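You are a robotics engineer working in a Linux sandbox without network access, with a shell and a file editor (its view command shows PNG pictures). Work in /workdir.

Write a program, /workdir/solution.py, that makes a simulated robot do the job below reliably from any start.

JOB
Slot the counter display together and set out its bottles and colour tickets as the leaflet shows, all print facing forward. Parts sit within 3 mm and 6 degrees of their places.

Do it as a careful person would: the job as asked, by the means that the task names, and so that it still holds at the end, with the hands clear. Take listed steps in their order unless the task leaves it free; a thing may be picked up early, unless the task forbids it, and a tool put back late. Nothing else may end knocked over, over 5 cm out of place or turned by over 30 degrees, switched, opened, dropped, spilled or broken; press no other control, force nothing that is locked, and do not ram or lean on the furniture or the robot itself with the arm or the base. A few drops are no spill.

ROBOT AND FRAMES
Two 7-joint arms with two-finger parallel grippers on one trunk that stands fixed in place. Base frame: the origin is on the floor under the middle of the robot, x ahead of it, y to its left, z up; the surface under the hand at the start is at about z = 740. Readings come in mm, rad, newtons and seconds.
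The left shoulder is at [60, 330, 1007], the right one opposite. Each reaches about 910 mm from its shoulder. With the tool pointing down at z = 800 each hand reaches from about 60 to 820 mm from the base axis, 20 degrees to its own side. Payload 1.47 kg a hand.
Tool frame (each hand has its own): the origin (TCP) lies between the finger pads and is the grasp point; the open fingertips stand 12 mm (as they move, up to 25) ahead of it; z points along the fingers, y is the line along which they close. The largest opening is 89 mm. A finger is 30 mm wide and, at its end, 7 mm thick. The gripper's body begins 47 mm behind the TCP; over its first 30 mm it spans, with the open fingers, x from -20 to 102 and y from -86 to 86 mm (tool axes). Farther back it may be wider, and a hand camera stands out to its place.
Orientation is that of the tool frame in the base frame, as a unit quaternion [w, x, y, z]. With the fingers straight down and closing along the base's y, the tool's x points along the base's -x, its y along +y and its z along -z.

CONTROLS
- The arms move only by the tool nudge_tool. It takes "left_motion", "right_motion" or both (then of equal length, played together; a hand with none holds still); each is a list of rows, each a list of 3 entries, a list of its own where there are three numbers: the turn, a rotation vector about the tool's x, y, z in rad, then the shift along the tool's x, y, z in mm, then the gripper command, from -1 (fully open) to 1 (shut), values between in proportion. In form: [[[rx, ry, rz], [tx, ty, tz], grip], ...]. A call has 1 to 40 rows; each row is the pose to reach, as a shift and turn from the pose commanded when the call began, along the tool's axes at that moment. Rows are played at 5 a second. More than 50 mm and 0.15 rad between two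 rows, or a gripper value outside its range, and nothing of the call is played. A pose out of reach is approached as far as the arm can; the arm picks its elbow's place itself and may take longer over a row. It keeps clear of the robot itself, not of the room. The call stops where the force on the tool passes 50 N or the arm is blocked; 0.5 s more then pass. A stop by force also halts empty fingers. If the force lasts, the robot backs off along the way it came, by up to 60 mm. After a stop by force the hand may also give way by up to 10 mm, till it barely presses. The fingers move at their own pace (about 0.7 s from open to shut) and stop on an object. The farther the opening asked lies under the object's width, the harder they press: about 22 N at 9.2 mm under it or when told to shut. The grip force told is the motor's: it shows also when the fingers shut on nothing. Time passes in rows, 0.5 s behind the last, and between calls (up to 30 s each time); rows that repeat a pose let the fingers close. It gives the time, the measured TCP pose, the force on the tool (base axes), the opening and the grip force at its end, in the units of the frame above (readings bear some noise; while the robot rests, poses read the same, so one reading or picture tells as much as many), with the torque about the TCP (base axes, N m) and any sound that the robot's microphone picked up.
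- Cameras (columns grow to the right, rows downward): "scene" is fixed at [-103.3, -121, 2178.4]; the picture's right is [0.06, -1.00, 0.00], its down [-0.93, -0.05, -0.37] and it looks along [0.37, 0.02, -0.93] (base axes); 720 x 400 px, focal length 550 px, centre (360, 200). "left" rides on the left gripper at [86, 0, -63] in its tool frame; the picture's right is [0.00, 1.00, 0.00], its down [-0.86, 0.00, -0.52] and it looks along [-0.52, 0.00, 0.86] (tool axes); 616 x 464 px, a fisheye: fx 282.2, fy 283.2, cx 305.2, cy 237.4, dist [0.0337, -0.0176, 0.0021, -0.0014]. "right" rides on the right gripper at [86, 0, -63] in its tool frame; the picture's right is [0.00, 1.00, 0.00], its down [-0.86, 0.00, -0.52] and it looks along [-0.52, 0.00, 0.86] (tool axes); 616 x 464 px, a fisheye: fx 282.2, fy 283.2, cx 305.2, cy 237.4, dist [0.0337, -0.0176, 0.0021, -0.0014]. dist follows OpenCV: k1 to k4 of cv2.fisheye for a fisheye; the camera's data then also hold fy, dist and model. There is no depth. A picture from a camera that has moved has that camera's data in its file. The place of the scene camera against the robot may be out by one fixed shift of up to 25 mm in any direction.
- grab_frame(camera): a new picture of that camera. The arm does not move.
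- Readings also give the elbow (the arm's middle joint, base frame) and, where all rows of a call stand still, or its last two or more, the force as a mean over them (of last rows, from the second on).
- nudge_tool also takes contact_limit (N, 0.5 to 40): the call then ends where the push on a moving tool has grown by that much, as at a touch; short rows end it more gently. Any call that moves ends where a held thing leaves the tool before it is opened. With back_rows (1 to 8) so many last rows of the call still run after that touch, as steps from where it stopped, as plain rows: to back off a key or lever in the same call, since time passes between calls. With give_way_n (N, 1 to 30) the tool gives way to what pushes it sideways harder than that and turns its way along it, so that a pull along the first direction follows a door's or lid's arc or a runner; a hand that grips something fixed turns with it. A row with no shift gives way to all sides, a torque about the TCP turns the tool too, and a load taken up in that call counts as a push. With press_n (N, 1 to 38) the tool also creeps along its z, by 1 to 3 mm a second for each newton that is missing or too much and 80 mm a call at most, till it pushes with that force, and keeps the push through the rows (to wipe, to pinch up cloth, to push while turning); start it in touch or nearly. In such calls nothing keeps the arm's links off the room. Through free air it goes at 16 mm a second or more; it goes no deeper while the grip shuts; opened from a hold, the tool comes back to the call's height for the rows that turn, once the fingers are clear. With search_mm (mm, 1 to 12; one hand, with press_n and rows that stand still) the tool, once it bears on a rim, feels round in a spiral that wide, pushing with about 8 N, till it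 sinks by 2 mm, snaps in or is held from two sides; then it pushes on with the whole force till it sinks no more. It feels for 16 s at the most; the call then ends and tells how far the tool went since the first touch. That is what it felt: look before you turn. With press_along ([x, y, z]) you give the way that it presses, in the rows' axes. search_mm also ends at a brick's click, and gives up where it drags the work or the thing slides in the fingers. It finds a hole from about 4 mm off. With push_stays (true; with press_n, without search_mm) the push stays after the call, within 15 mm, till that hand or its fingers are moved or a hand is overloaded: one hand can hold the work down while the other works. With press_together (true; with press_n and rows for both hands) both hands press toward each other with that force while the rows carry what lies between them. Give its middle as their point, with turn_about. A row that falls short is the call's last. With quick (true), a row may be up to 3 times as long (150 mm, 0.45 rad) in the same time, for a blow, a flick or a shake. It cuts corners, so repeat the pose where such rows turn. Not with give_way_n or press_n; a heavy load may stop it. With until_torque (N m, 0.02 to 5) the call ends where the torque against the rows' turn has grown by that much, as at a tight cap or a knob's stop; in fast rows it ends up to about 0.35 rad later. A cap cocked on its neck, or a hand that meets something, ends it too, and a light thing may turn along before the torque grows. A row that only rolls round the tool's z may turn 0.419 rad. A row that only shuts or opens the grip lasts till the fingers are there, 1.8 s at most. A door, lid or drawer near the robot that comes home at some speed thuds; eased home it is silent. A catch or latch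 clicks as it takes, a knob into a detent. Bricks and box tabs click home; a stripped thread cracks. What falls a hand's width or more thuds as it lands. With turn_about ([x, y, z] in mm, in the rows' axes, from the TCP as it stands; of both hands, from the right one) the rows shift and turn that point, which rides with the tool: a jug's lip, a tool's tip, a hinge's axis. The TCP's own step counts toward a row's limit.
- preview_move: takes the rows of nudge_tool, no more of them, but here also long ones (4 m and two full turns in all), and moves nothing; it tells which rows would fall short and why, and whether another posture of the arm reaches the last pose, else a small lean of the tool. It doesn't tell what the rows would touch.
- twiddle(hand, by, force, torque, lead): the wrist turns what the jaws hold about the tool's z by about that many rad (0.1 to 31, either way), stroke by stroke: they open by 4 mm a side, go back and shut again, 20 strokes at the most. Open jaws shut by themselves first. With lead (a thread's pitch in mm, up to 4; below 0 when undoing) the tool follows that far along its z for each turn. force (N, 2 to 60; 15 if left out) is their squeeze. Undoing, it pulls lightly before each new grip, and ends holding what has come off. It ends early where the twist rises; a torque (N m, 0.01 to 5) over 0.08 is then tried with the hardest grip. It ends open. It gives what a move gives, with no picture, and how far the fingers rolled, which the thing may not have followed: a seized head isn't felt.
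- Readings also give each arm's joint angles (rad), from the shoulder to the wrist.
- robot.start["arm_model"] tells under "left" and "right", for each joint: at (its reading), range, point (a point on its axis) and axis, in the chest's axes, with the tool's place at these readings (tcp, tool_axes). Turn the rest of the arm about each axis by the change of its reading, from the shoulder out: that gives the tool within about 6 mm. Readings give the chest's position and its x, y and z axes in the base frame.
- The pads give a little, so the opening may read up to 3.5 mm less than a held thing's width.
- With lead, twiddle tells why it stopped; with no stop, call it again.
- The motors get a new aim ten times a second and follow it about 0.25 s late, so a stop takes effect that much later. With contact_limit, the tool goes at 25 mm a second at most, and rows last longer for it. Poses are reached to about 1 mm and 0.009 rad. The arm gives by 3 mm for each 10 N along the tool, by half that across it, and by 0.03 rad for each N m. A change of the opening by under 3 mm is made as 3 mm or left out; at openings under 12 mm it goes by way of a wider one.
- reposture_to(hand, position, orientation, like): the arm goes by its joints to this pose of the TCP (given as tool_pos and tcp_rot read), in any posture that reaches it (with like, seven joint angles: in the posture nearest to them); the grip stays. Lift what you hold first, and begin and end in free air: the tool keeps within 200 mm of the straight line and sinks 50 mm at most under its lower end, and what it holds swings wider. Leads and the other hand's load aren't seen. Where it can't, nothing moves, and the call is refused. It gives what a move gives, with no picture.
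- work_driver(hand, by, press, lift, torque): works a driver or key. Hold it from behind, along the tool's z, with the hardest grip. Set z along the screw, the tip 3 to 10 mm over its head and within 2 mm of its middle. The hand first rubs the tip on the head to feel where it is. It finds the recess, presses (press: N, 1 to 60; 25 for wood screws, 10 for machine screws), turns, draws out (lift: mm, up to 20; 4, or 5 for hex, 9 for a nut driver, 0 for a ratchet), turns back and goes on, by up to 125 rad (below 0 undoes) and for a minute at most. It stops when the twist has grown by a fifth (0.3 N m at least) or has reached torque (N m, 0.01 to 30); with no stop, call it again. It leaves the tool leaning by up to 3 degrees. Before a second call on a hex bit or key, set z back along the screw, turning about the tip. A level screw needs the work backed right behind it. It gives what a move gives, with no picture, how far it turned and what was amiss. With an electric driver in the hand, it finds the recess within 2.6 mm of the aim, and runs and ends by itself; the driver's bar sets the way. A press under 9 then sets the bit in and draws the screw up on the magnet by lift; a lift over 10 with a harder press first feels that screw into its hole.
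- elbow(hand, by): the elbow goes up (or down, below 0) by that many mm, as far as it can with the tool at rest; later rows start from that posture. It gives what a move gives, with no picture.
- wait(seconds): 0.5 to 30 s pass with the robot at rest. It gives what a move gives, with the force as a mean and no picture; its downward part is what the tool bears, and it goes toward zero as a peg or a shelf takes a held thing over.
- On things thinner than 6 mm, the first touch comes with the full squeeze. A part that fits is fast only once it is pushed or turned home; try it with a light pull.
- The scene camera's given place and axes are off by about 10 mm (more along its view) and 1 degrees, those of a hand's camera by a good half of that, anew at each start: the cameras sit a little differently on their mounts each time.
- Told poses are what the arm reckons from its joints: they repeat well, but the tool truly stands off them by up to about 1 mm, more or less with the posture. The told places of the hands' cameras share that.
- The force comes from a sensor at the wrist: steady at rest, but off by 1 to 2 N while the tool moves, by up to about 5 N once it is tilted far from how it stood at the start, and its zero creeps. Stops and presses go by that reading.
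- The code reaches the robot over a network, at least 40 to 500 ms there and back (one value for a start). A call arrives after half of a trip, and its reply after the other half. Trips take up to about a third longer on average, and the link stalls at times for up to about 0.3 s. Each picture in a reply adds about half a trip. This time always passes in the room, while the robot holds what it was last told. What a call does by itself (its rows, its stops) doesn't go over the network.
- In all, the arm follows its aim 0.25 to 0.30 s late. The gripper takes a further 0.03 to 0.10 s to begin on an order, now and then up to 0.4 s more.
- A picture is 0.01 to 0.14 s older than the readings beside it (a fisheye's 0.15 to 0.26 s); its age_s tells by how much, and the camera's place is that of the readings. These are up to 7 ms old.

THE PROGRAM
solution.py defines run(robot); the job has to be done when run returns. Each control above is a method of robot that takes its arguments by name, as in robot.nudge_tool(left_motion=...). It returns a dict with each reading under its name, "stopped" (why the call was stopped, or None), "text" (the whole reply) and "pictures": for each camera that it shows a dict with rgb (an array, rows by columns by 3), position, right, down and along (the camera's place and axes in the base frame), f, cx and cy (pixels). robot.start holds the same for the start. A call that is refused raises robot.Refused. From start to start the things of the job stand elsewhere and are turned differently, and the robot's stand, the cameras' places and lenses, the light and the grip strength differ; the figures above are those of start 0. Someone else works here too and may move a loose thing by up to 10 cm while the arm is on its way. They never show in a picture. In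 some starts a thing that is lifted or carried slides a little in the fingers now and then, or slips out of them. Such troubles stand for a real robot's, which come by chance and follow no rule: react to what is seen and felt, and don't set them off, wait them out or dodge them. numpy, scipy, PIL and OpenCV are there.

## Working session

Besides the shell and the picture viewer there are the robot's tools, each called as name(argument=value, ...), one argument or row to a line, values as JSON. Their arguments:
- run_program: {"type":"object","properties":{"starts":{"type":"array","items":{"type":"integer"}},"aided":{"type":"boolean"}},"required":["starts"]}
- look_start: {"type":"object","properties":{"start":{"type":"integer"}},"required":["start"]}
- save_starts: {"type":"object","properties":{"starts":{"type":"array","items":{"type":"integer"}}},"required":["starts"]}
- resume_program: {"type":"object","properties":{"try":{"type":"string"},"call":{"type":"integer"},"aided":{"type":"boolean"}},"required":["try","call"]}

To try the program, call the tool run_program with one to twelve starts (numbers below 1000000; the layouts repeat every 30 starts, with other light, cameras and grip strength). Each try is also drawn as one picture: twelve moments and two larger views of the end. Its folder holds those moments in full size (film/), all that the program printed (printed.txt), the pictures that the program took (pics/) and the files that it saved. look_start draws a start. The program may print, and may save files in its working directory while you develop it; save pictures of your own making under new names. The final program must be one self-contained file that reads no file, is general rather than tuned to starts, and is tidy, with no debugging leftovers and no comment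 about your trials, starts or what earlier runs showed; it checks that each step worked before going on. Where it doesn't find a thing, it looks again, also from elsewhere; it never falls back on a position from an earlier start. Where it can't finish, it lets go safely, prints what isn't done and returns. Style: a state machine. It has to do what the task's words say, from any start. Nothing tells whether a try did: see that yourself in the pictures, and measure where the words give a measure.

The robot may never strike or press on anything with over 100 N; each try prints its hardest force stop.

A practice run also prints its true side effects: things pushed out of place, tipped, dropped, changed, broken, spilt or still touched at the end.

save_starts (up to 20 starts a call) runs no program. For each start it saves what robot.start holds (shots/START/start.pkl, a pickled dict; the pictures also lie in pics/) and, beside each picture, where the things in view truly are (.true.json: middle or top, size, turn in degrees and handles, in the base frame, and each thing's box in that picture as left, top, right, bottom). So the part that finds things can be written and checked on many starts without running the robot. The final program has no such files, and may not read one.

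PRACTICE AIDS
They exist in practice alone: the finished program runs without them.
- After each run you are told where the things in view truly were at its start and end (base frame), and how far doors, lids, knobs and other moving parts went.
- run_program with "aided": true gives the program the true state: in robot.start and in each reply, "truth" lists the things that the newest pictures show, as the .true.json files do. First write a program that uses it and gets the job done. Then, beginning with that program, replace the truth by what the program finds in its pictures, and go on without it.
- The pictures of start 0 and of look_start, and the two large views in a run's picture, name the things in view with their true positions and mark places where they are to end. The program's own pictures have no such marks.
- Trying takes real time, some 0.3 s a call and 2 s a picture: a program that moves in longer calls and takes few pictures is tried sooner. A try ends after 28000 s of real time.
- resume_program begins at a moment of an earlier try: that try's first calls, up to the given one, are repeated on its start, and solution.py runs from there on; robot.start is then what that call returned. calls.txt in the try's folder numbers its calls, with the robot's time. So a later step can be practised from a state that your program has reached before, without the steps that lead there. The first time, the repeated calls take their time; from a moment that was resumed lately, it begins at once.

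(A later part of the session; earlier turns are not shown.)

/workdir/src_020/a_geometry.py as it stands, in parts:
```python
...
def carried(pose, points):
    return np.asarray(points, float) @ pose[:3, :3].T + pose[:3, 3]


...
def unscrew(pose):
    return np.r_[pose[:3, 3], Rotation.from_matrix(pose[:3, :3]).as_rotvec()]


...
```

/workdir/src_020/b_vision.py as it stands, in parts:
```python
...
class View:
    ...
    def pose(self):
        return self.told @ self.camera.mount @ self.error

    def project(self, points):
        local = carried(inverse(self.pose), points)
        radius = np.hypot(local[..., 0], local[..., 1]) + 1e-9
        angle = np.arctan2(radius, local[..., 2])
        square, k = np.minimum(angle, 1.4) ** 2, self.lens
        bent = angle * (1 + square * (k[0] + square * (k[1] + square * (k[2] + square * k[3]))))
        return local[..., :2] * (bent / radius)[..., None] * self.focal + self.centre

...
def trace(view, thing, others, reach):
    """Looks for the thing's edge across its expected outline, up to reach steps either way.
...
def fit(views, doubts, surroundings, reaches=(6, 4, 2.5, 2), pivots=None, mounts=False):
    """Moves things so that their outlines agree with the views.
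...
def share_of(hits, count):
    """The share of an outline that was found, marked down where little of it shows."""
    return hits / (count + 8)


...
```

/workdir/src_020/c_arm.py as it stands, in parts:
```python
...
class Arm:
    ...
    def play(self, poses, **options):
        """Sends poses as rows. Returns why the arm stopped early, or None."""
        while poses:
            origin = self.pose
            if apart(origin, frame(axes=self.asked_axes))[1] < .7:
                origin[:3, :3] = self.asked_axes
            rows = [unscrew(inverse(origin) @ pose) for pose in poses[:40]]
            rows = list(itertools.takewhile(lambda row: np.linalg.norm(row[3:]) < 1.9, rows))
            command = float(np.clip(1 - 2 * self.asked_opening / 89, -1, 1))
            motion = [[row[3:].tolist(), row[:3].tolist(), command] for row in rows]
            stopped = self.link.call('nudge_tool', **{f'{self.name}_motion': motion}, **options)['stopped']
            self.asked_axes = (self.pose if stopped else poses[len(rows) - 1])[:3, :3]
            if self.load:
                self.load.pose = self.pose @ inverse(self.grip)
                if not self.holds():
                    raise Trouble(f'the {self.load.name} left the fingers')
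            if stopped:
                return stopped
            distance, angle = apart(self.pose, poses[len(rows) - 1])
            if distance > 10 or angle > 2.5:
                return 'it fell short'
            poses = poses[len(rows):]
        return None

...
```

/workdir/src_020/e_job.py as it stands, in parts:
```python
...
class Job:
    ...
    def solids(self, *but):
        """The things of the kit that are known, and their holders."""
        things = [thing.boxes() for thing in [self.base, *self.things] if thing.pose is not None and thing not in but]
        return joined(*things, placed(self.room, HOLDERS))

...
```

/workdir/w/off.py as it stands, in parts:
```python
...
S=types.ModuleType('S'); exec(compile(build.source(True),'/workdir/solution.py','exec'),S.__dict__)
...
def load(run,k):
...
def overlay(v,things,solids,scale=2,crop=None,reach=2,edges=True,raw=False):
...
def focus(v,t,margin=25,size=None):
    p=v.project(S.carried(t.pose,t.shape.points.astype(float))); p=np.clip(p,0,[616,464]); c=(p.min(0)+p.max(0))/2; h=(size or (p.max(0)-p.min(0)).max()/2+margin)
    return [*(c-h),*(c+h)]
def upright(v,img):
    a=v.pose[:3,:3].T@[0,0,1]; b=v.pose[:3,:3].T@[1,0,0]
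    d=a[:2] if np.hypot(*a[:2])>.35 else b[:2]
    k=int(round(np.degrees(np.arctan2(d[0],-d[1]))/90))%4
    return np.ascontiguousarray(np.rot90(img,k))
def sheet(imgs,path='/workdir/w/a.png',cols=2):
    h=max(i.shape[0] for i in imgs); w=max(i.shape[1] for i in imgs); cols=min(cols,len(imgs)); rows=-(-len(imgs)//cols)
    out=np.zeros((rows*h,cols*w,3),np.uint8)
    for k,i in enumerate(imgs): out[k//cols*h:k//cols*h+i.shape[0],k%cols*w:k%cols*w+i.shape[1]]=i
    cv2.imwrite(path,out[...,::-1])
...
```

View /workdir/w/a.png

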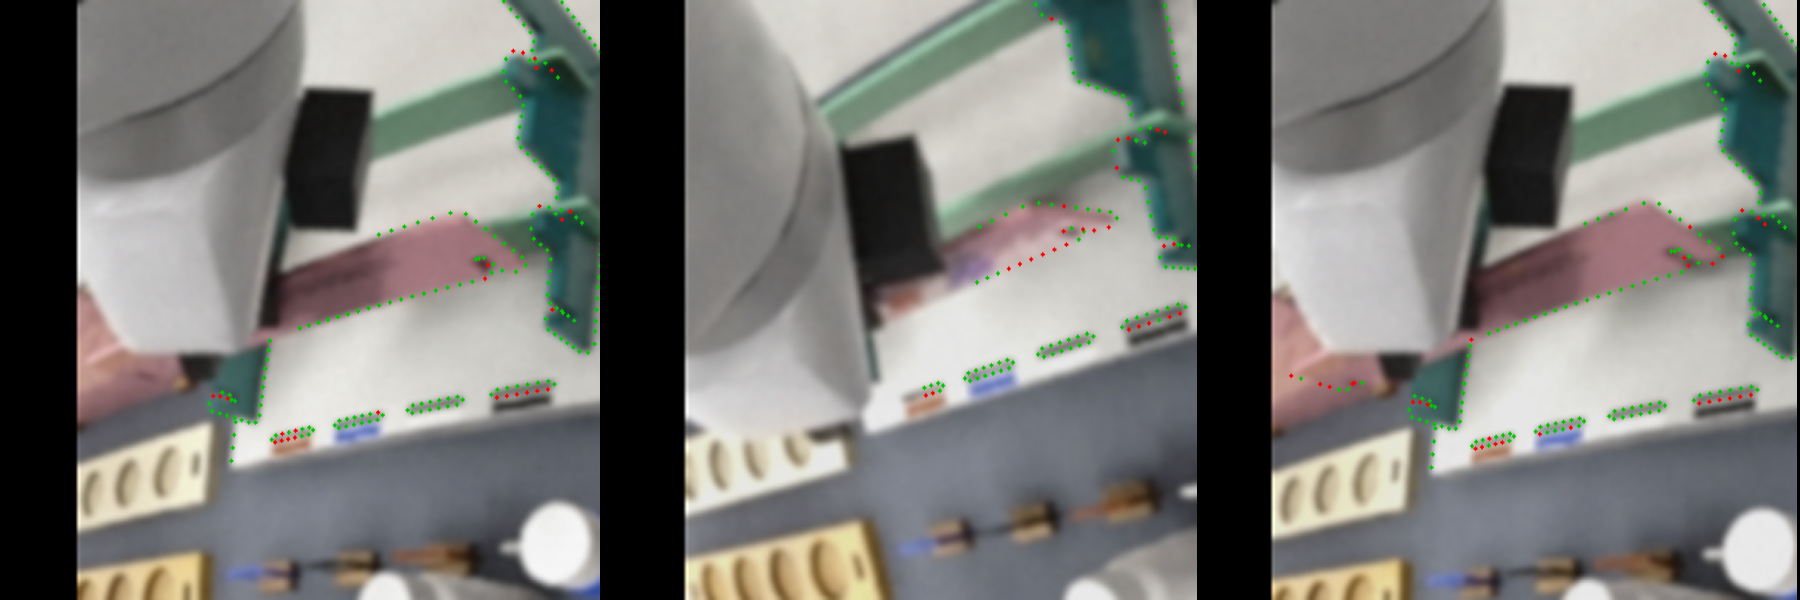

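```bash
cd /workdir; show(){ echo == $1; awk -v a=$2 -v b=$3 '$1>=a && $1<=b' runs/020_start$1/calls.log | sed -E 's/nudge_tool //; s/\] \[[^]]*\] \[[^]]*\] F/] F/; s/stopped in row ([0-9]+).*/S\1/' | cut -c1-150; }; show 102 276 290; show 105 367 380; show 108 356 366; show 109 266 278; show 111 250 262
```

```text
== 102
276 490.0 left 3 2.5 [513.7, 283.4, 904.4] F [0.1, 0.1, -1.3] [-0.03, -0.01, -0.01] 4.0 None
277 491.0 left 2 2.5 [513.9, 283.4, 901.3] F [0.0, 0.2, -1.3] [-0.03, -0.01, -0.01] 4.0 None
278 492.4 left 5 2.5 [514.0, 283.6, 900.4] F [-0.1, 0.3, -1.1] [-0.05, -0.03, -0.01] 4.0 S4
279 493.8 left 4 4 [514.5, 283.7, 900.3] F [-0.2, 0.3, -1.3] [-0.05, -0.04, 0.0] 4.0 S4
280 494.8 left 2 6 [515.5, 284.1, 900.8] F [-0.4, -1.0, 1.1] [0.01, 0.0, 0.01] 4.0 None
281 496.0 left 3 4 [515.5, 283.8, 900.6] F [-0.3, -1.4, 2.7] [0.1, -0.02, 0.0] 4.0 None
282 497.1 left 5 2.5 [515.4, 283.6, 900.4] F [-0.1, 0.1, 0.5] [-0.13, -0.07, 0.01] 4.0 S2
283 497.9 left 1 6 [515.9, 284.4, 900.8] F [-0.9, -1.1, 1.2] [0.09, 0.0, 0.04] 4.0 None
284 499.5 left 5 4 [515.4, 283.9, 900.4] F [-0.6, -1.7, 3.9] [0.19, -0.03, 0.0] 4.0 None
285 500.7 left 4 2.5 [514.7, 283.7, 900.3] F [-0.1, -0.8, 1.0] [-0.02, -0.05, -0.01] 4.0 S3
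286 501.5 left 1 6 [514.1, 284.2, 900.3] F [0.3, -0.7, 1.3] [0.09, -0.1, -0.04] 4.0 None
287 503.8 left 9 4 [516.7, 284.7, 900.7] F [-0.3, -1.0, 0.4] [0.04, -0.06, -0.01] 4.0 S9
288 504.8 left 5 2.5 [516.2, 284.8, 900.8] F [-0.8, -0.4, 0.8] [0.11, 0.01, 0.03] 4.0 S2
289 505.8 left 2 6 [517.0, 285.0, 900.4] F [-1.2, -0.4, 1.9] [-0.2, 0.07, -0.06] 4.0 None
290 507.7 left 11 4 [515.5, 284.6, 900.1] F [-0.2, 0.7, 1.2] [-0.06, -0.05, -0.02] 4.0 S7
== 105
367 643.8 left 6 2.5 [659.1, 95.5, 1024.2] F [-0.3, -0.5, -1.6] [0.09, -0.07, 0.02] 4.0 None
368 645.4 left 5 2.5 [658.6, 96.3, 1013.2] F [-0.3, -0.5, -2.2] [0.07, -0.05, 0.02] 4.0 None
369 647.0 left 5 2.5 [659.1, 96.2, 1009.2] F [-0.5, -0.5, -1.8] [0.08, -0.09, 0.03] 4.0 None
370 650.0 left 11 2.5 [659.0, 96.5, 986.2] F [0.0, -0.6, 0.0] [0.12, -0.1, 0.01] 4.0 S11
371 651.5 left 4 4 [658.7, 95.4, 986.3] F [-0.1, -0.3, 0.6] [0.16, -0.13, 0.01] 4.0 S4
372 652.3 left 1 6 [658.7, 95.4, 986.3] F [-0.2, -0.3, 0.3] [0.14, -0.1, 0.02] 4.0 None
373 653.6 left 4 4 [659.9, 95.7, 986.5] F [-0.8, 0.0, 2.3] [0.07, -0.05, 0.04] 4.0 None
374 655.1 left 5 2.5 [659.9, 95.8, 986.5] F [-0.2, -0.2, 0.7] [0.07, -0.08, 0.05] 4.0 S4
375 656.0 left 2 6 [659.9, 95.8, 986.5] F [-0.5, -0.2, 0.3] [0.08, -0.08, 0.05] 4.0 None
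376 657.8 left 6 4 [658.3, 95.7, 986.3] F [0.3, -0.6, 3.8] [0.13, -0.15, 0.02] 4.0 None
377 659.3 left 5 2.5 [658.6, 95.8, 986.3] F [0.0, -0.4, 0.9] [0.05, -0.15, 0.02] 4.0 S5
378 660.0 left 1 6 [658.6, 95.7, 986.3] F [-0.2, -0.4, 0.4] [0.1, -0.14, 0.02] 4.0 None
379 662.0 left 7 4 [660.1, 95.8, 986.4] F [-1.3, -0.4, 3.0] [0.11, 0.07, 0.04] 4.0 None
380 663.5 left 5 2.5 [659.9, 95.9, 986.4] F [-0.3, -0.6, 0.8] [0.1, -0.05, 0.03] 4.0 S5
== 108
356 725.9 left 5 2.5 [708.5, 152.1, 1029.6] F [0.4, -0.8, -1.5] [0.11, 0.05, -0.06] 3.9 None
357 727.8 left 5 2.5 [708.5, 152.8, 1026.2] F [0.2, -0.7, -1.5] [0.1, 0.04, -0.05] 3.9 None
358 730.0 left 11 2.5 [708.3, 152.3, 1014.2] F [0.5, -0.7, -1.7] [0.09, 0.07, -0.08] 3.9 S7
359 732.0 left 4 4 [708.2, 152.6, 1013.3] F [0.4, -0.4, 0.5] [0.04, 0.06, -0.08] 3.9 S4
360 733.0 left 1 6 [708.3, 152.2, 1013.8] F [0.8, -0.5, -0.1] [-0.1, -0.01, -0.08] 3.9 None
361 734.7 left 4 4 [709.7, 152.0, 1013.8] F [0.1, -0.5, 0.0] [-0.08, 0.07, -0.08] 3.9 None
362 736.4 left 4 2.5 [709.8, 152.1, 1013.4] F [0.4, -0.5, 1.0] [-0.14, 0.06, -0.08] 3.9 S4
363 737.4 left 1 6 [708.5, 152.0, 1013.6] F [0.3, -0.7, 0.4] [-0.12, 0.09, -0.1] 3.9 None
364 739.5 left 6 4 [706.9, 152.3, 1013.7] F [1.5, -0.7, 0.2] [-0.1, -0.07, -0.1] 3.9 None
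365 741.1 left 4 2.5 [707.1, 152.4, 1013.5] F [0.9, -0.7, 0.2] [-0.08, 0.03, -0.09] 3.9 S4
366 742.4 left 2 6 [707.7, 152.5, 1014.3] F [1.3, -0.7, 0.5] [-0.1, -0.05, -0.09] 3.9 None
== 109
266 528.6 left 2 2.5 [514.9, 334.1, 908.1] F [0.1, 0.2, -1.6] [-0.05, 0.05, -0.02] 4.1 None
267 529.8 left 2 2.5 [514.3, 334.2, 905.6] F [0.1, -0.3, -1.4] [0.0, 0.03, -0.02] 4.1 None
268 531.3 left 6 2.5 [514.5, 334.3, 904.6] F [0.3, -0.1, -1.5] [0.01, 0.04, -0.03] 4.1 S4
269 532.9 left 4 4 [514.9, 334.6, 904.6] F [0.1, -0.4, -0.6] [0.02, 0.09, -0.01] 4.1 S4
270 534.1 left 2 6 [515.0, 334.3, 904.3] F [0.6, -0.9, 0.3] [0.02, 0.05, -0.04] 4.1 None
271 535.9 left 5 4 [516.9, 333.8, 904.4] F [-0.1, -0.8, 0.5] [0.03, 0.12, 0.01] 4.1 None
272 537.3 left 4 2.5 [516.8, 333.7, 904.4] F [0.2, -0.2, -1.1] [0.05, 0.04, -0.03] 4.1 S3
273 538.3 left 1 6 [516.4, 333.8, 904.5] F [0.6, -1.7, 1.1] [-0.02, 0.02, -0.04] 4.1 None
274 540.1 left 5 4 [515.1, 334.1, 904.1] F [0.6, -2.0, 2.3] [0.09, 0.03, -0.04] 4.1 None
275 541.5 left 4 2.5 [514.4, 334.1, 904.1] F [1.0, -0.7, 0.7] [0.03, -0.05, -0.07] 4.1 S3
276 542.5 left 1 6 [514.6, 334.6, 904.3] F [0.6, -1.6, 0.8] [-0.04, 0.02, -0.04] 4.1 None
277 544.9 left 8 4 [517.4, 334.5, 904.2] F [-0.3, -0.5, 0.2] [-0.09, 0.12, -0.02] 4.1 None
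278 546.2 left 4 2.5 [517.4, 334.5, 904.2] F [-0.5, -0.7, 2.8] [-0.24, 0.01, -0.09] 4.1 S3
== 111
250 531.2 left 3 2.5 [614.7, 387.2, 906.7] F [-0.6, -0.3, -2.0] [0.06, -0.11, -0.01] 4.1 None
251 532.5 left 2 2.5 [615.0, 386.0, 904.8] F [-0.6, -0.4, -2.1] [0.06, -0.1, -0.01] 4.1 None
252 534.1 left 6 2.5 [614.9, 386.2, 904.4] F [-0.6, -0.3, -1.8] [0.13, -0.13, -0.02] 4.1 S4
253 535.7 left 4 4 [615.3, 386.5, 904.3] F [-0.8, -0.3, -2.0] [0.06, -0.14, -0.02] 4.1 S4
254 536.8 left 1 6 [615.8, 385.7, 904.1] F [-0.5, -0.7, -1.2] [0.1, -0.13, -0.02] 4.1 None
255 538.2 left 3 4 [615.9, 386.2, 904.2] F [-0.7, -1.8, 0.0] [0.06, -0.13, -0.02] 4.1 None
256 539.8 left 4 2.5 [615.5, 387.1, 904.2] F [-0.6, -0.5, -2.0] [0.11, -0.06, 0.0] 4.1 S3
257 540.8 left 1 6 [615.3, 386.6, 903.9] F [-0.5, -0.3, -2.2] [0.06, -0.09, -0.01] 4.1 None
258 542.5 left 4 4 [614.2, 386.6, 904.1] F [-0.5, -0.4, -2.1] [0.07, -0.11, -0.02] 4.1 None
259 544.1 left 4 2.5 [613.5, 386.6, 903.6] F [-0.8, -0.4, -2.4] [0.07, -0.15, -0.02] 4.1 S4
260 545.1 left 1 6 [613.8, 386.9, 903.8] F [-0.7, -0.5, -2.3] [0.09, -0.13, -0.02] 4.1 None
261 547.8 left 9 4 [616.0, 386.4, 902.9] F [-2.0, -0.3, -2.5] [0.03, 0.1, 0.07] 4.1 None
262 549.4 left 3 2.5 [616.2, 386.4, 902.8] F [-2.1, -0.3, -2.3] [0.03, 0.01, 0.0] 4.1 S3
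```

```bash
cd /workdir; for s in 102 105 108 109 110 111; do echo == $s; grep -A12 "header sign does not" runs/020_start$s/log.txt | grep -E "held|plan|low|inspect" | cut -c1-130 | head -7; done; awk '$1>=1700 && $1<=2010' runs/020_start110/log.txt | grep -vE "low|==" | cut -c1-140; grep " cal " runs/020_start1*/log.txt | cut -c19-200
```

```text
== 102
 549 #312 f20 held 2 0.89 moved [ 0.6  0.4 -0.1] [ 0.  -0.2  0.1] 
 557 #317   low 7.5 [0. 0.] MET [ 0.3  0.3 11.8] [-1.  6.  2.]
 559 #318   low 8.3 [0. 0.] MET [-0.2  0.3 11.7] [0. 5. 2.]
 563 #321   low 8.3 [1. 0.] MET [ 0.8 -0.2 10.8] [-1.  6.  2.]
 570 #327   low -2.5 [0.1 0. ] MET [0.5 0.2 0.5] [ 3. -4.  2.]
 571 #329 f21 held 1 0.91 moved [-0.6  0.6 -0.4] [ 0.   0.1 -0.2] 
 580 #336 f22 inspect 2 0.83 moved [-0.7  0.4  0. ] [ 0.1 -0.4  0.1] [-19.1 290.4 -18. ] r[ 0.1 -0.4  0.1] 
== 105
 705 #411 f28 held 2 0.9 moved [-1.  -0.7 -3.1] [-0.   0.3  0.1]  l:0.1 r:0.0
 720 #419   low 2 [0. 0.] MET [ 0.6 -0.3  2.8] [-2. -7.  1.]
 721 #421 f29 held 1 0.87 moved [-0.2  0.4 -1.5] [ 0.2 -0.1 -0.3]  l:0.2 r:-0.0
 729 #428 f30 inspect 2 0.89 moved [-0.6  0.3  0.9] [ 0.2  0.2 -0.1] [74.9  0.3 84.6] r[ 0.2  0.2 -0. ]  l:0.0 r:-0.1
 742 #438 plan cream tier 0 1.9 left [16. 26. 30.] 90 90 17.0  lean 0 0
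 794 #463 f32 held 3 0.87 moved [0.1 0.5 0.3] [ 0.1  0.3 -0.1]  l:0.0 r:0.1
 806 #470   low -2.5 [0. 0.] MET [ 0.2 -0.5 -0.2] [ 1.  2. -0.]
== 108
 804 #394 f28 held 2 0.92 moved [ 0.4 -1.2 -0.7] [-0.4 -0.3 -0.1]  l:0.4 r:-0.1
 824 #403   low -2.5 [0. 0.] MET [ 0.6 -0.7  0.7] [ 1. -6.  4.]
 826 #406 f29 held 1 0.84 moved [ 0.3 -0.5 -0.1] [-0.1  0.3 -0.1]  l:0.8 r:-0.1
 836 #413 f30 inspect 2 0.86 moved [ 0.2 -0.5 -0.2] [-0.3 -0.5 -0. ] [75.8 -0.8 83.4] r[-0.3 -0.5  0.1]  l:0.6 r:-0.1
 847 #415 plan cream tier 0 1.9 left [ 16. -26.  30.] 90 90 17.0  lean 0 0
 889 #436 f32 held 3 0.9 moved [-0.3 -1.2 -1. ] [-0.4  0.1 -0.3]  l:0.5 r:0.1
 900 #441   low 15.5 [0. 0.] MET [ 0.6 -0.2 16.8] [ 1. -0.  2.]
== 109
 604 #302 f20 held 2 0.92 moved [ 0.6  0.4 -0.2] [ 0.2 -0.2  0. ] 
 614 #307   low 7.5 [0. 0.] MET [ 0.3  0.1 11.1] [-1.  0.  1.]
 616 #308   low 7.6 [0. 0.] MET [ 0.8  0.2 10.9] [2. 0. 0.]
 619 #311   low 7.6 [0.8 0. ] MET [ 0.8  0.5 11. ] [2. 0. 0.]
 624 #314   low 7.6 [-0.7  0. ] MET [-0.3  0.3 10.9] [-1. -3.  1.]
 628 #317   low 7.6 [0.8 0. ] MET [ 1.   0.  10.9] [-1.  3.  0.]
 633 #320   low 7.6 [-1.  0.] MET [-1.8 -0.4 10.4] [-2.  1.  3.]
== 110
 565 #316 f20 held 2 0.95 moved [ 0.2  0.6 -1.8] [ 0.3 -0.1  0. ] 
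 578 #323   low -2.5 [0. 0.]  [ 0.2 -0.4 -2. ] [-0. -3.  4.]
 579 #324   low -9 [0. 0.] MET [ 0.4 -0.4 -2. ] [-0. -3.  4.]
 580 #326 f21 held 1 0.87 moved [0.4 0.1 0.5] [ 0.3 -0.6 -0.4] 
 588 #333 f22 inspect 2 0.79 moved [ 0.4 -0.8  0.2] [ 0.1 -3.  -0.3] [-18.  289.2 -17.8] r[ 0.1 -3.  -0.3] 
 598 #336 plan front sign 0 0.2 left [ 0.  0. 37.] 90 90 4  lean 0 0
 655 #364 f24 held 2 0.77 moved [-0.6  0.4  0.2] [-0.2 -0.3 -0.5]  l:1.4 r:0.4
== 111
 578 #280 f20 held 2 0.92 moved [-0.3 -0.  -0.1] [-0.  -0.1 -0.2] 
 587 #285   low 7.5 [0. 0.] MET [ 0.2  0.2 12. ] [-2.  1. -5.]
 589 #286   low 8.5 [0. 0.] MET [-0.2  0.1 12. ] [-2.  1. -5.]
 593 #289   low 8.5 [0.5 0. ] MET [ 1.  -0.1 11.9] [-2. -2.  3.]
 597 #292   low 8.5 [0.1 0. ] MET [-1.1 -0.1 11.7] [-2.  1.  3.]
 602 #295   low 8.5 [1.1 0. ] MET [ 1.4 -0.4 11.9] [-0. -0.  3.]
 607 #298   low 8.5 [-0.4  0. ] MET [-0.3 -0.5 11.9] [-0. -9. -5.]
1703 #953 plan amber ticket 0 2.5 left [-10.   0.  41.] -1 0 34  lean 8 0
1710 #957 f69 hover 1 0.81 moved [0.4 0.7 0.2] [-0.1  5.1  0.2] [-159.8  -31.5  -18.2] r[-0.   4.4 -0.5] 
1716 #961 closed 34.1 34 [0.7, 0.6, 1.1]
1734 #974 f70 held 2 0.46 moved [0.  1.1 1. ] [-0.1  0.2  0.1] 
1769 #998 TROUBLE the amber ticket does not go in
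1797 #1016 f71 held 3 0.46 moved [-0.3  0.4  0.2] [-0.   0.2 -0. ] 
1829 #1040 TROUBLE the amber ticket does not go in
1854 #1053 f72 held 3 0.55 moved [-0.7  0.3  0.3] [-0.  0.  0.] 
1889 #1077 TROUBLE the amber ticket does not go in
1911 #1091 f73 held 2 0.56 moved [-0.1 -0.4  0.4] [0.  0.1 0. ] 
1929 #1105 f74 inspect 2 0.75 moved [ 0.1 -0.4  0.3] [-0.  -0.3 -0.5] [-159.7  -31.9  -17.9] r[-0.1  4.1 -1.1] 
1929 #1105 misfit 0.47 0.54
1934 #1106 plan amber ticket 3 4.3 left [-11.   0.  42.] -1 0 34  lean 14 0
1937 #1109 f75 hover 1 0.81 moved [ 0.2 -0.1 -0. ] [-0.   1.4  0.5] [-159.5  -32.1  -18. ] r[-0.1  5.5 -0.6] 
1943 #1113 closed 34.1 34 [0.7, 0.6, 0.2]
1959 #1124 f76 held 2 0.6 moved [-0.2  0.5 -0.7] [ 0.  -0.2 -0. ] 
1999 #1154 f77 inspect 2 0.61 moved [0.9 0.2 1.8] [ 0.   0.3 -0.1] [-83.1  78.2 -10.2] r[ 0.   0.3 -0.1] 
1999 #1154 misfit 2.06 0.34
2007 #1156 plan blue ticket 0 4.5 right [-6.  0. 42.] 0 0 34  lean 14 0
log.txt: 133 #66 cal 0.96 8 7 [633.38 144.7  766.2 ] [-0.7  2.3 -0.3] [ 1.1  2.8 10.5 -1.5  5.1  3.4] [-0.7  5.1 -6.4 -9.4 -6.8  3.4] view err [0.14 0.08 0.1  0.16 0.33 0.3 ]
log.txt: 140 #72 cal 0.94 8 7 [532.76 146.4  766.44] [0.5 0.3 0.6] [ 0.1  4.6  9.7  3.9 -4.2  2.2] [ 5.6 -2.9 -7.9 -2.   2.1  1.7] view err [0.15 0.12 0.08 0.29 0.36 0.27]
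log.txt: 120 #71 cal 0.95 8 7 [532.75  -5.82 764.44] [-0.3  3.2 -1.7] [ 5.2  0.2  6.6 -5.4  1.   8.6] [ 0.3  8.3 -3.4 -7.6 -8.9 -3.5] view err [0.16 0.06 0.14 0.24 0.46 0.18]
log.txt: 112 #63 cal 0.96 8 7 [632.91  45.03 767.25] [0.4 1.1 1.5] [-5.1 -3.2  0.4  5.8  1.9 -5.7] [ 0.5  0.7 -6.7  3.  10.6 -0.3] view err [0.26 0.13 0.2  0.54 0.95 0.38]
log.txt: 118 #64 cal 0.96 8 7 [583.05  44.65 766.3 ] [0.1 1.5 0.2] [ 5.6  7.5 -4.8 -4.1  2.3 -0.7] [ 7.4 -1.5 -0.  -7.2  2.4 -0.7] view err [0.09 0.05 0.1  0.2  0.28 0.13]
log.txt: 114 #64 cal 0.96 8 7 [583.64  95.01 766.09] [-0.6  1.5 -0.2] [0.5 0.1 9.  8.6 0.1 4.2] [-0.6 -6.   7.3 -8.   1.6 -1.4] view err [0.1  0.09 0.07 0.24 0.29 0.25]
log.txt: 122 #63 cal 0.95 8 7 [683.24  -3.07 766.56] [1.4 1.5 0.9] [ 6.  -3.1 -0.6 -8.4 -5.6 -7.3] [ 2.6  3.1  1.8 -9.2 -2.8 -1.2] view err [0.2  0.07 0.13 0.37 0.49 0.34]
log.txt: 141 #82 cal 0.94 8 7 [532.29  94.82 766.33] [-0.4  0.4  0.1] [-2.2 -1.4  6.4 -4.6  7.6 -0.4] [  4.9  -2.6 -12.8 -16.1   1.4   6.7] view err [0.1  0.06 0.09 0.2  0.32 0.17]
log.txt: 136 #66 cal 0.95 8 7 [632.83 144.06 765.23] [-0.4  1.7 -1.1] [-1.2  3.   3.  -0.8  0.9  5.6] [ 5.4 -1.7  7.5 -7.9  3.5 -2.6] view err [0.15 0.09 0.09 0.28 0.45 0.18]
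log.txt: 143 #77 cal 0.95 8 7 [533.35  44.47 766.41] [-0.7  0.5  0.3] [  7.    5.   -6.2   4.  -11.9  -3.3] [  5.2  -2.4   5.9   6.8  -3.  -16.3] view err [0.14 0.14 0.14 0.39 0.37 0
log.txt: 116 #67 cal 0.92 8 7 [580.65  -4.23 764.83] [-0.2 -1.  -0.5] [-1.1  2.9 -4.6 16.3  4.1 -1. ] [ 0.9 -4.8 -1.6 -4.6 -5.  13.4] view err [0.23 0.17 0.21 0.72 0.48 0.36]
log.txt: 133 #64 cal 0.96 8 7 [633.43  94.56 765.85] [-1.1  1.   0.2] [-3.7  0.4  2.4 -3.1  1.5  0.7] [-1.6  6.2  1.1  4.9  0.5 -1.3] view err [0.1  0.07 0.08 0.2  0.27 0.14]
```

```bash
cd /workdir; awk '$1>=1730 && $1<=2335' runs/020_start110/log.txt | grep -vE "==|plan|closed" | cut -c1-100 | awk '/low/{printf "%s%s ", $(NF-3)=="" ? "" : "", ""; match($0,/MET \[[^]]*\]/); printf "%s ", substr($0,RSTART+4,RLENGTH-4); next}{print ""; print}' | grep -v "^$" | cut -c1-250;  cd w; ls ../runs/020_start110 | tail -12 | tr '\n' ' '
```

```text
1734 #974 f70 held 2 0.46 moved [0.  1.1 1. ] [-0.1  0.2  0.1] 
 [-0.4  0.3 12.5]  [-0.4  0.3 12.5]  [-0.   0.3 12.4]  [-1.   0.6 12.6]  [-1.2  0.8 12.5]  [-0.9  0.6 12.5]  [-1.6  0.2 12.4]  [ 2.  -0.2 10.8]  [-2.4  0.3 12.5] 
1769 #998 TROUBLE the amber ticket does not go in
1797 #1016 f71 held 3 0.46 moved [-0.3  0.4  0.2] [-0.   0.2 -0. ] 
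 [ 0.1  0.5 12.7]  [ 0.1  0.2 12.7]  [-0.   0.2 12.7]  [-0.6  0.6 12.8]  [ 0.1  0.1 12.6]  [-0.3  0.4 12.6]  [-1.5  0.5 12.8]  [ 0.2 -0.  12.6]  [-0.2  0.1 12.6]  [-3.8  0.  12.7] 
1829 #1040 TROUBLE the amber ticket does not go in
1854 #1053 f72 held 3 0.55 moved [-0.7  0.3  0.3] [-0.  0.  0.] 
 [-0.1  0.  12.9]  [ 0.1 -0.  12.9]  [ 1.3  0.2 11.8]  [ 0.5 -0.1 12.2]  [ 0.3  0.8 10.9]  [-1.4  0.2 13. ]  [-0. -0. 13.]  [-0.1  0.1 13. ]  [-3.1  0.7 13.1] 
1889 #1077 TROUBLE the amber ticket does not go in
1911 #1091 f73 held 2 0.56 moved [-0.1 -0.4  0.4] [0.  0.1 0. ] 
 [-0.  -0.2  1.3] 
1929 #1105 f74 inspect 2 0.75 moved [ 0.1 -0.4  0.3] [-0.  -0.3 -0.5] [-159.7  -31.9  -17.9] r[-0.1 
1929 #1105 misfit 0.47 0.54
1937 #1109 f75 hover 1 0.81 moved [ 0.2 -0.1 -0. ] [-0.   1.4  0.5] [-159.5  -32.1  -18. ] r[-0.1  5
1959 #1124 f76 held 2 0.6 moved [-0.2  0.5 -0.7] [ 0.  -0.2 -0. ] 
 [ 0.4  0.8 11.1]  [ 0.4  0.8 11.1]  [ 0.3  0.9 11.1]  [ 0.1  0.8 11.1]  [-1.3  0.3 11. ]  [ 0.1 -0.7 10.9]  [-0.2 -0.5 10.9]  [-1.4  0.2 11.1]  [ 2.  -0.4  8.8]  [ 2.1 -0.   2.8] 
1999 #1154 f77 inspect 2 0.61 moved [0.9 0.2 1.8] [ 0.   0.3 -0.1] [-83.1  78.2 -10.2] r[ 0.   0.3 -
1999 #1154 misfit 2.06 0.34
2022 #1162 f78 hover 1 0.81 moved [ 0.2  0.1 -0.2] [-0.1  0.6  0.5] [-159.7   96.1  -17.7] r[-0.   2
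2044 #1178 f79 held 2 0.7 moved [ 0.2  0.6 -0.1] [-0.  -0.3 -0. ] 
 [ 0.5 -0.4 12.3]  [-0.2  0.6 12.2]  [-0.1 -0.5 12.2]  [-0.8 -0.7 12.1]  [ 1.4  0.2 12.1]  [-2.4 -1.  12.1]  [ 3.1 -0.4 10.6]  [-2.2  0.  12.2] 
2083 #1202 TROUBLE the blue ticket does not go in
2091 #1210 f80 held 2 0.69 moved [-0.1  0.4 -0.9] [ 0.  -0.2 -0. ] 
 [ 0.3 -0.7 11.2]  [ 0.3  0.1 10.8]  [ 0.5 -0.3 11. ]  [-1.3  0.2 10.9]  [ 1.5 -0.5 10.9]  [-1.9  0.1 11. ]  [ 2.6  0.1 -0.8] 
2133 #1240 f81 inspect 2 0.79 moved [0.5 0.  0.2] [0.1 0.1 0.1] [-83.5  26.  -11.8] r[0.1 0.1 0.1] 
2133 #1240 misfit 0.57 0.12
2156 #1249 f82 hover 1 0.71 moved [0.3 0.4 0. ] [-0.   3.4 -0.1] [-160.2  -95.7  -17. ] r[-0.   4.9 
2179 #1265 f83 held 2 0.48 moved [-0.6  0.5 -0. ] [ 0.   0.1 -0. ] 
 [-0.6  0.3 12.8]  [ 0.8 -0.2  0.9] 
2199 #1280 f84 inspect 2 0.72 moved [0.3 0.1 0.9] [0.  0.2 0. ] [-83.7 -25.9 -11.1] r[0.  0.2 0. ] 
2199 #1280 misfit 0.98 0.16
2221 #1288 f85 hover 1 0.81 moved [ 0.2  0.3 -0.2] [-0.   0.5  0.6] [-160.    32.1  -17.8] r[-0.   2
2244 #1301 f86 held 2 0.6 moved [0.7 1.3 0.1] [-0.2 -0.   0.1] 
 [-0.1  0.1 11.6]  [ 0.1  0.4 11.6]  [ 0.1 -0.1 11.6]  [-0.7 -0.3 11.5]  [ 0.7  0.2 11.7]  [ 0.6  0.1 11.7]  [-1.4  0.1 11.5]  [ 1.  -0.1 11.6]  [ 0.9 -0.2 11.6]  [ 1.7 -0.7 10.8]  [ 1.7 -0.2  8.6]  [1.8 0.5 5.4]  [ 2.3 -0.2 -0.4] 
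2289 #1336 f87 inspect 2 0.74 moved [ 1.1 -0.1  0.5] [0.  0.3 0.1] [-82.9 -78.1 -11.5] r[0.  0.3 0.1
2289 #1336 misfit 1.26 0.25
2320 #1349 review f88 left side panel:0.65/74/1.9 right side panel:0.64/69/1.7 middle rail:0.00/0/0.
2330 #1351 END [] troubles 5 pics 169 real 4180
f084_inspect.pkl f085_hover.pkl f086_held.pkl f087_inspect.pkl f088_review.pkl film film.png log.txt pics printed.txt solution.py states.pkl 
```

```bash
cd /workdir/w; cat > c1.py <<'E'
from off import *
import sys
np.set_printoptions(suppress=True,linewidth=200)
for run in sys.argv[1:]:
    J,V,T,d=load(run,1); D={J.base:np.array([8,8,5,.002,.002,.02])}
    def show(tag,sh): print(run,tag,round(sh,3),J.base.pose[:3,3].round(2),(S.unscrew(J.base.pose)[3:]*1e3).round(1),*[(S.unscrew(a.camera.mount)*[1,1,1,1e3,1e3,1e3]).round(1) for a in J.arms],np.array([S.unscrew(v.error)*[1,1,1,1e3,1e3,1e3] for v in V]).std(0).round(2))
    show('as run',0)
    for k in range(4):
        sh=S.share_of(*S.fit(V,D,J.solids,(3,2.5,2,2),mounts=True)[J.base])
        if k in(0,3): show(k,sh)
    if run.endswith('110'):
        for v in V: print(v.index,v.camera is J.left.camera,(S.unscrew(v.error)*[1,1,1,1e3,1e3,1e3]).round(2), v.focal, v.centre)
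E
python c1.py 020_110 020_103 020_102 020_106
```

```text
020_110 as run 0 [580.65  -4.23 764.83] [-0.2 -1.  -0.5] [-1.1  2.9 -4.6 16.3  4.1 -1. ] [ 0.9 -4.8 -1.6 -4.6 -5.  13.4] [0.23 0.17 0.21 0.72 0.48 0.36]
020_110 0 0.918 [580.65  -4.23 764.83] [-0.3 -0.9 -0.5] [-1.1  2.9 -4.6 16.4  4.2 -1. ] [ 0.9 -4.7 -1.5 -4.4 -5.  13.5] [0.23 0.17 0.21 0.73 0.49 0.35]
020_110 3 0.919 [580.64  -4.24 764.76] [-0.3 -1.  -0.6] [-1.1  2.9 -4.5 16.4  4.1 -0.9] [ 0.9 -4.7 -1.4 -4.2 -5.1 13.5] [0.24 0.18 0.2  0.75 0.48 0.36]
2 True [-0.58 -0.16 -0.14  0.42 -0.85 -0.9 ] [282.2 283.2] [305.2 237.4]
3 True [ 0.18 -0.06  0.21 -0.15  0.18  0.06] [282.2 283.2] [305.2 237.4]
4 True [ 0.36  0.03 -0.2   0.01  0.8   0.36] [282.2 283.2] [305.2 237.4]
5 True [-0.17 -0.15  0.05  0.54 -0.36 -0.11] [282.2 283.2] [305.2 237.4]
9 False [-0.03 -0.34 -0.17  1.12 -0.29  0.11] [282.2 283.2] [305.2 237.4]
10 False [-0.18 -0.2  -0.35  1.17 -0.37 -0.14] [282.2 283.2] [305.2 237.4]
11 False [ 0.12 -0.03 -0.29  0.35  0.45  0.4 ] [282.2 283.2] [305.2 237.4]
12 False [ 0.25 -0.04  0.45 -0.1   0.26 -0.21] [282.2 283.2] [305.2 237.4]
6 True [ 0.1   0.22  0.01 -0.4   0.39 -0.22] [282.2 283.2] [305.2 237.4]
7 True [-0.12 -0.01  0.03  0.32 -0.37  0.12] [282.2 283.2] [305.2 237.4]
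8 True [ 0.22  0.14  0.04 -0.74  0.21  0.69] [282.2 283.2] [305.2 237.4]
13 False [ 0.22  0.25  0.13 -0.59  0.85  0.1 ] [282.2 283.2] [305.2 237.4]
14 False [-0.14  0.38  0.24 -1.99 -0.38  0.2 ] [282.2 283.2] [305.2 237.4]
15 False [-0.24 -0.01 -0.01  0.04 -0.52 -0.46] [282.2 283.2] [305.2 237.4]
16 False [0. 0. 0. 0. 0. 0.] [282.2 283.2] [305.2 237.4]
020_103 as run 0 [632.91  45.03 767.25] [0.4 1.1 1.5] [-5.1 -3.2  0.4  5.8  1.9 -5.7] [ 0.5  0.7 -6.7  3.  10.6 -0.3] [0.26 0.13 0.2  0.54 0.95 0.38]
020_103 0 0.962 [632.91  45.03 767.23] [0.5 1.3 1.5] [-5.1 -3.2  0.4  5.8  1.9 -5.7] [ 0.5  0.7 -6.7  3.  10.6 -0.3] [0.26 0.13 0.2  0.54 0.95 0.37]
020_103 3 0.961 [632.9   45.03 767.23] [0.4 1.4 1.3] [-5.  -3.2  0.4  5.9  1.9 -5.7] [ 0.5  0.7 -6.7  2.9 10.5 -0.3] [0.26 0.13 0.2  0.54 0.96 0.38]
020_102 as run 0 [532.75  -5.82 764.44] [-0.3  3.2 -1.7] [ 5.2  0.2  6.6 -5.4  1.   8.6] [ 0.3  8.3 -3.4 -7.6 -8.9 -3.5] [0.16 0.06 0.14 0.24 0.46 0.18]
020_102 0 0.959 [532.75  -5.82 764.46] [-0.1  3.5 -1.7] [ 5.2  0.3  6.6 -5.3  1.   8.6] [ 0.4  8.4 -3.4 -7.4 -9.  -3.4] [0.16 0.07 0.13 0.24 0.46 0.19]
020_102 3 0.96 [532.75  -5.82 764.45] [-0.   3.8 -1.7] [ 5.2  0.3  6.6 -5.3  1.1  8.6] [ 0.4  8.4 -3.4 -7.3 -9.  -3.4] [0.16 0.07 0.13 0.25 0.47 0.18]
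020_106 as run 0 [683.24  -3.07 766.56] [1.4 1.5 0.9] [ 6.  -3.1 -0.6 -8.4 -5.6 -7.3] [ 2.6  3.1  1.8 -9.2 -2.8 -1.2] [0.2  0.07 0.13 0.37 0.49 0.34]
020_106 0 0.965 [683.24  -3.07 766.56] [1.4 1.8 0.9] [ 6.  -3.2 -0.6 -8.5 -5.6 -7.3] [ 2.6  3.1  1.8 -9.1 -2.8 -1.3] [0.2  0.07 0.14 0.37 0.49 0.34]
020_106 3 0.965 [683.23  -3.07 766.58] [1.5 1.9 0.9] [ 6.  -3.2 -0.6 -8.5 -5.6 -7.3] [ 2.6  3.1  1.8 -9.  -2.9 -1.2] [0.2  0.07 0.14 0.36 0.49 0.34]
```

```bash
cd /workdir/w; cat > c2.py <<'E'
from off import *
import sys
np.set_printoptions(suppress=True,linewidth=200)
for run in sys.argv[1:]:
  for sc in (.99,.995,1,1.005,1.01):
    J,V,T,d=load(run,1); D={J.base:np.array([8,8,5,.002,.002,.02])}
    for v in V: v.focal=v.focal*sc
    for k in range(2): sh=S.share_of(*S.fit(V,D,J.solids,(4,2.5,2),mounts=True)[J.base])
    out=[]
    for arm in J.arms:
        W=[v for v in V if v.camera is arm.camera]; res=[]
        for v in W:
            _,local,_,seen,across,trust=S.trace(v,J.base,J.solids(J.base),2)
            res+=list(((seen-v.project(S.carried(J.base.pose,local)))*across).sum(1))
        e=np.array([S.unscrew(v.error)/S.VIEW_DOUBT for v in W])
        out+=[round(float(np.median(np.abs(res))),3),round(float((e**2).sum()),1)]
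    print(run,sc,round(sh,3),J.base.pose[:3,3].round(2),out)
E
python c2.py 020_110 020_103 020_102
```

```text
020_110 0.99 0.95 [581.18  -4.27 765.95] [0.143, 5.4, 0.202, 10.2]
020_110 0.995 0.95 [581.25  -4.27 766.  ] [0.115, 3.1, 0.193, 8.3]
020_110 1 0.913 [580.64  -4.23 764.77] [0.133, 7.0, 0.205, 10.4]
020_110 1.005 0.914 [580.69  -4.22 764.82] [0.143, 8.0, 0.206, 10.2]
020_110 1.01 0.909 [580.77  -4.18 764.93] [0.166, 10.9, 0.221, 10.3]
020_103 0.99 0.96 [632.78  44.95 767.21] [0.138, 8.0, 0.196, 21.9]
020_103 0.995 0.961 [632.84  44.99 767.21] [0.128, 5.6, 0.176, 19.0]
020_103 1 0.961 [632.9   45.03 767.24] [0.136, 4.6, 0.165, 16.7]
020_103 1.005 0.96 [632.94  45.06 767.29] [0.131, 5.1, 0.167, 14.8]
020_103 1.01 0.96 [632.99  45.1  767.34] [0.144, 7.1, 0.177, 14.0]
020_102 0.99 0.96 [532.69  -5.84 764.11] [0.155, 4.7, 0.153, 3.4]
020_102 0.995 0.96 [532.72  -5.83 764.26] [0.139, 3.3, 0.151, 2.7]
020_102 1 0.958 [532.74  -5.83 764.43] [0.129, 3.5, 0.151, 2.9]
020_102 1.005 0.956 [532.77  -5.82 764.63] [0.136, 5.6, 0.154, 4.1]
020_102 1.01 0.955 [532.81  -5.81 764.75] [0.158, 8.9, 0.161, 5.9]
```

```bash
cd /workdir/w; cat > c3.py <<'E'
from off import *
import sys
np.set_printoptions(suppress=True,linewidth=200)
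def per(J,V):
    o=[]
    for v in V:
        n,local,_,seen,across,trust=S.trace(v,J.base,J.solids(J.base),2)
        m=((seen-v.project(S.carried(J.base.pose,local)))*across).sum(1); o.append(f"{trust[abs(m)<1.1].sum()/max(n,1):.2f}")
    return ' '.join(o)
for run in sys.argv[1:]:
    J,V,T,d=load(run,1); D={J.base:np.array([8,8,5,.002,.002,.02])}
    print(run,J.base.pose[:3,3].round(2),per(J,V))
    if run.endswith('110'): sheet([upright(v,overlay(v,[J.base],J.solids,1.0)) for v in V[8:14]],cols=3)
    for reaches in ((6,4,2.5,2),(9,6,4,3,2)):
        sh=S.share_of(*S.fit(V,D,J.solids,reaches,mounts=True)[J.base])
        print('    ',round(sh,3),J.base.pose[:3,3].round(2),per(J,V))
E
python c3.py 020_110 020_101 020_109
```

```text
020_110 [580.65  -4.23 764.83] 0.97 0.97 0.98 0.81 0.97 0.97 0.97 0.83 0.85 0.91 0.91 0.78 0.93 0.97 0.00
     0.918 [580.62  -4.23 764.75] 0.98 0.97 0.98 0.81 0.97 0.97 0.97 0.86 0.84 0.89 0.91 0.79 0.93 0.97 0.00
     0.918 [580.61  -4.23 764.73] 0.98 0.97 0.98 0.81 0.97 0.97 0.97 0.86 0.84 0.89 0.92 0.78 0.93 0.97 0.00
020_101 [532.76 146.4  766.44] 1.00 0.99 0.97 1.00 0.97 0.94 0.97 1.00 0.89 1.00 0.91 0.78 0.93 0.94 1.00
     0.94 [532.77 146.41 766.43] 1.00 0.99 0.97 1.00 0.97 0.94 0.97 1.00 0.89 1.00 0.91 0.78 0.93 0.94 1.00
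     0.938 [532.76 146.41 766.44] 1.00 0.99 0.97 1.00 0.97 0.94 0.97 1.00 0.88 1.00 0.91 0.78 0.93 0.94 1.00
020_109 [533.35  44.47 766.41] 0.99 0.98 0.98 0.99 0.96 0.97 0.97 1.00 0.88 0.98 0.91 0.84 0.91 0.97 0.00
     0.945 [533.35  44.47 766.39] 0.99 0.99 0.98 0.99 0.96 0.97 0.97 1.00 0.88 0.98 0.92 0.85 0.91 0.97 0.00
     0.944 [533.34  44.48 766.4 ] 0.99 0.98 0.98 0.99 0.96 0.97 0.97 1.00 0.89 0.98 0.92 0.85 0.91 0.97 0.00
```

```bash
cd /workdir/w; cat > c4.py <<'E'
from off import *
J,V,T,d=load('020_110',1)
def crop(v):
    c=focus(v,J.base,10); return upright(v,overlay(v,[J.base],J.solids,620/(int(c[2])-int(c[0])),c))
sheet([crop(V[k]) for k in (3,7,8,9)],cols=2)
E
python c4.py
```

```text
(no output)
```

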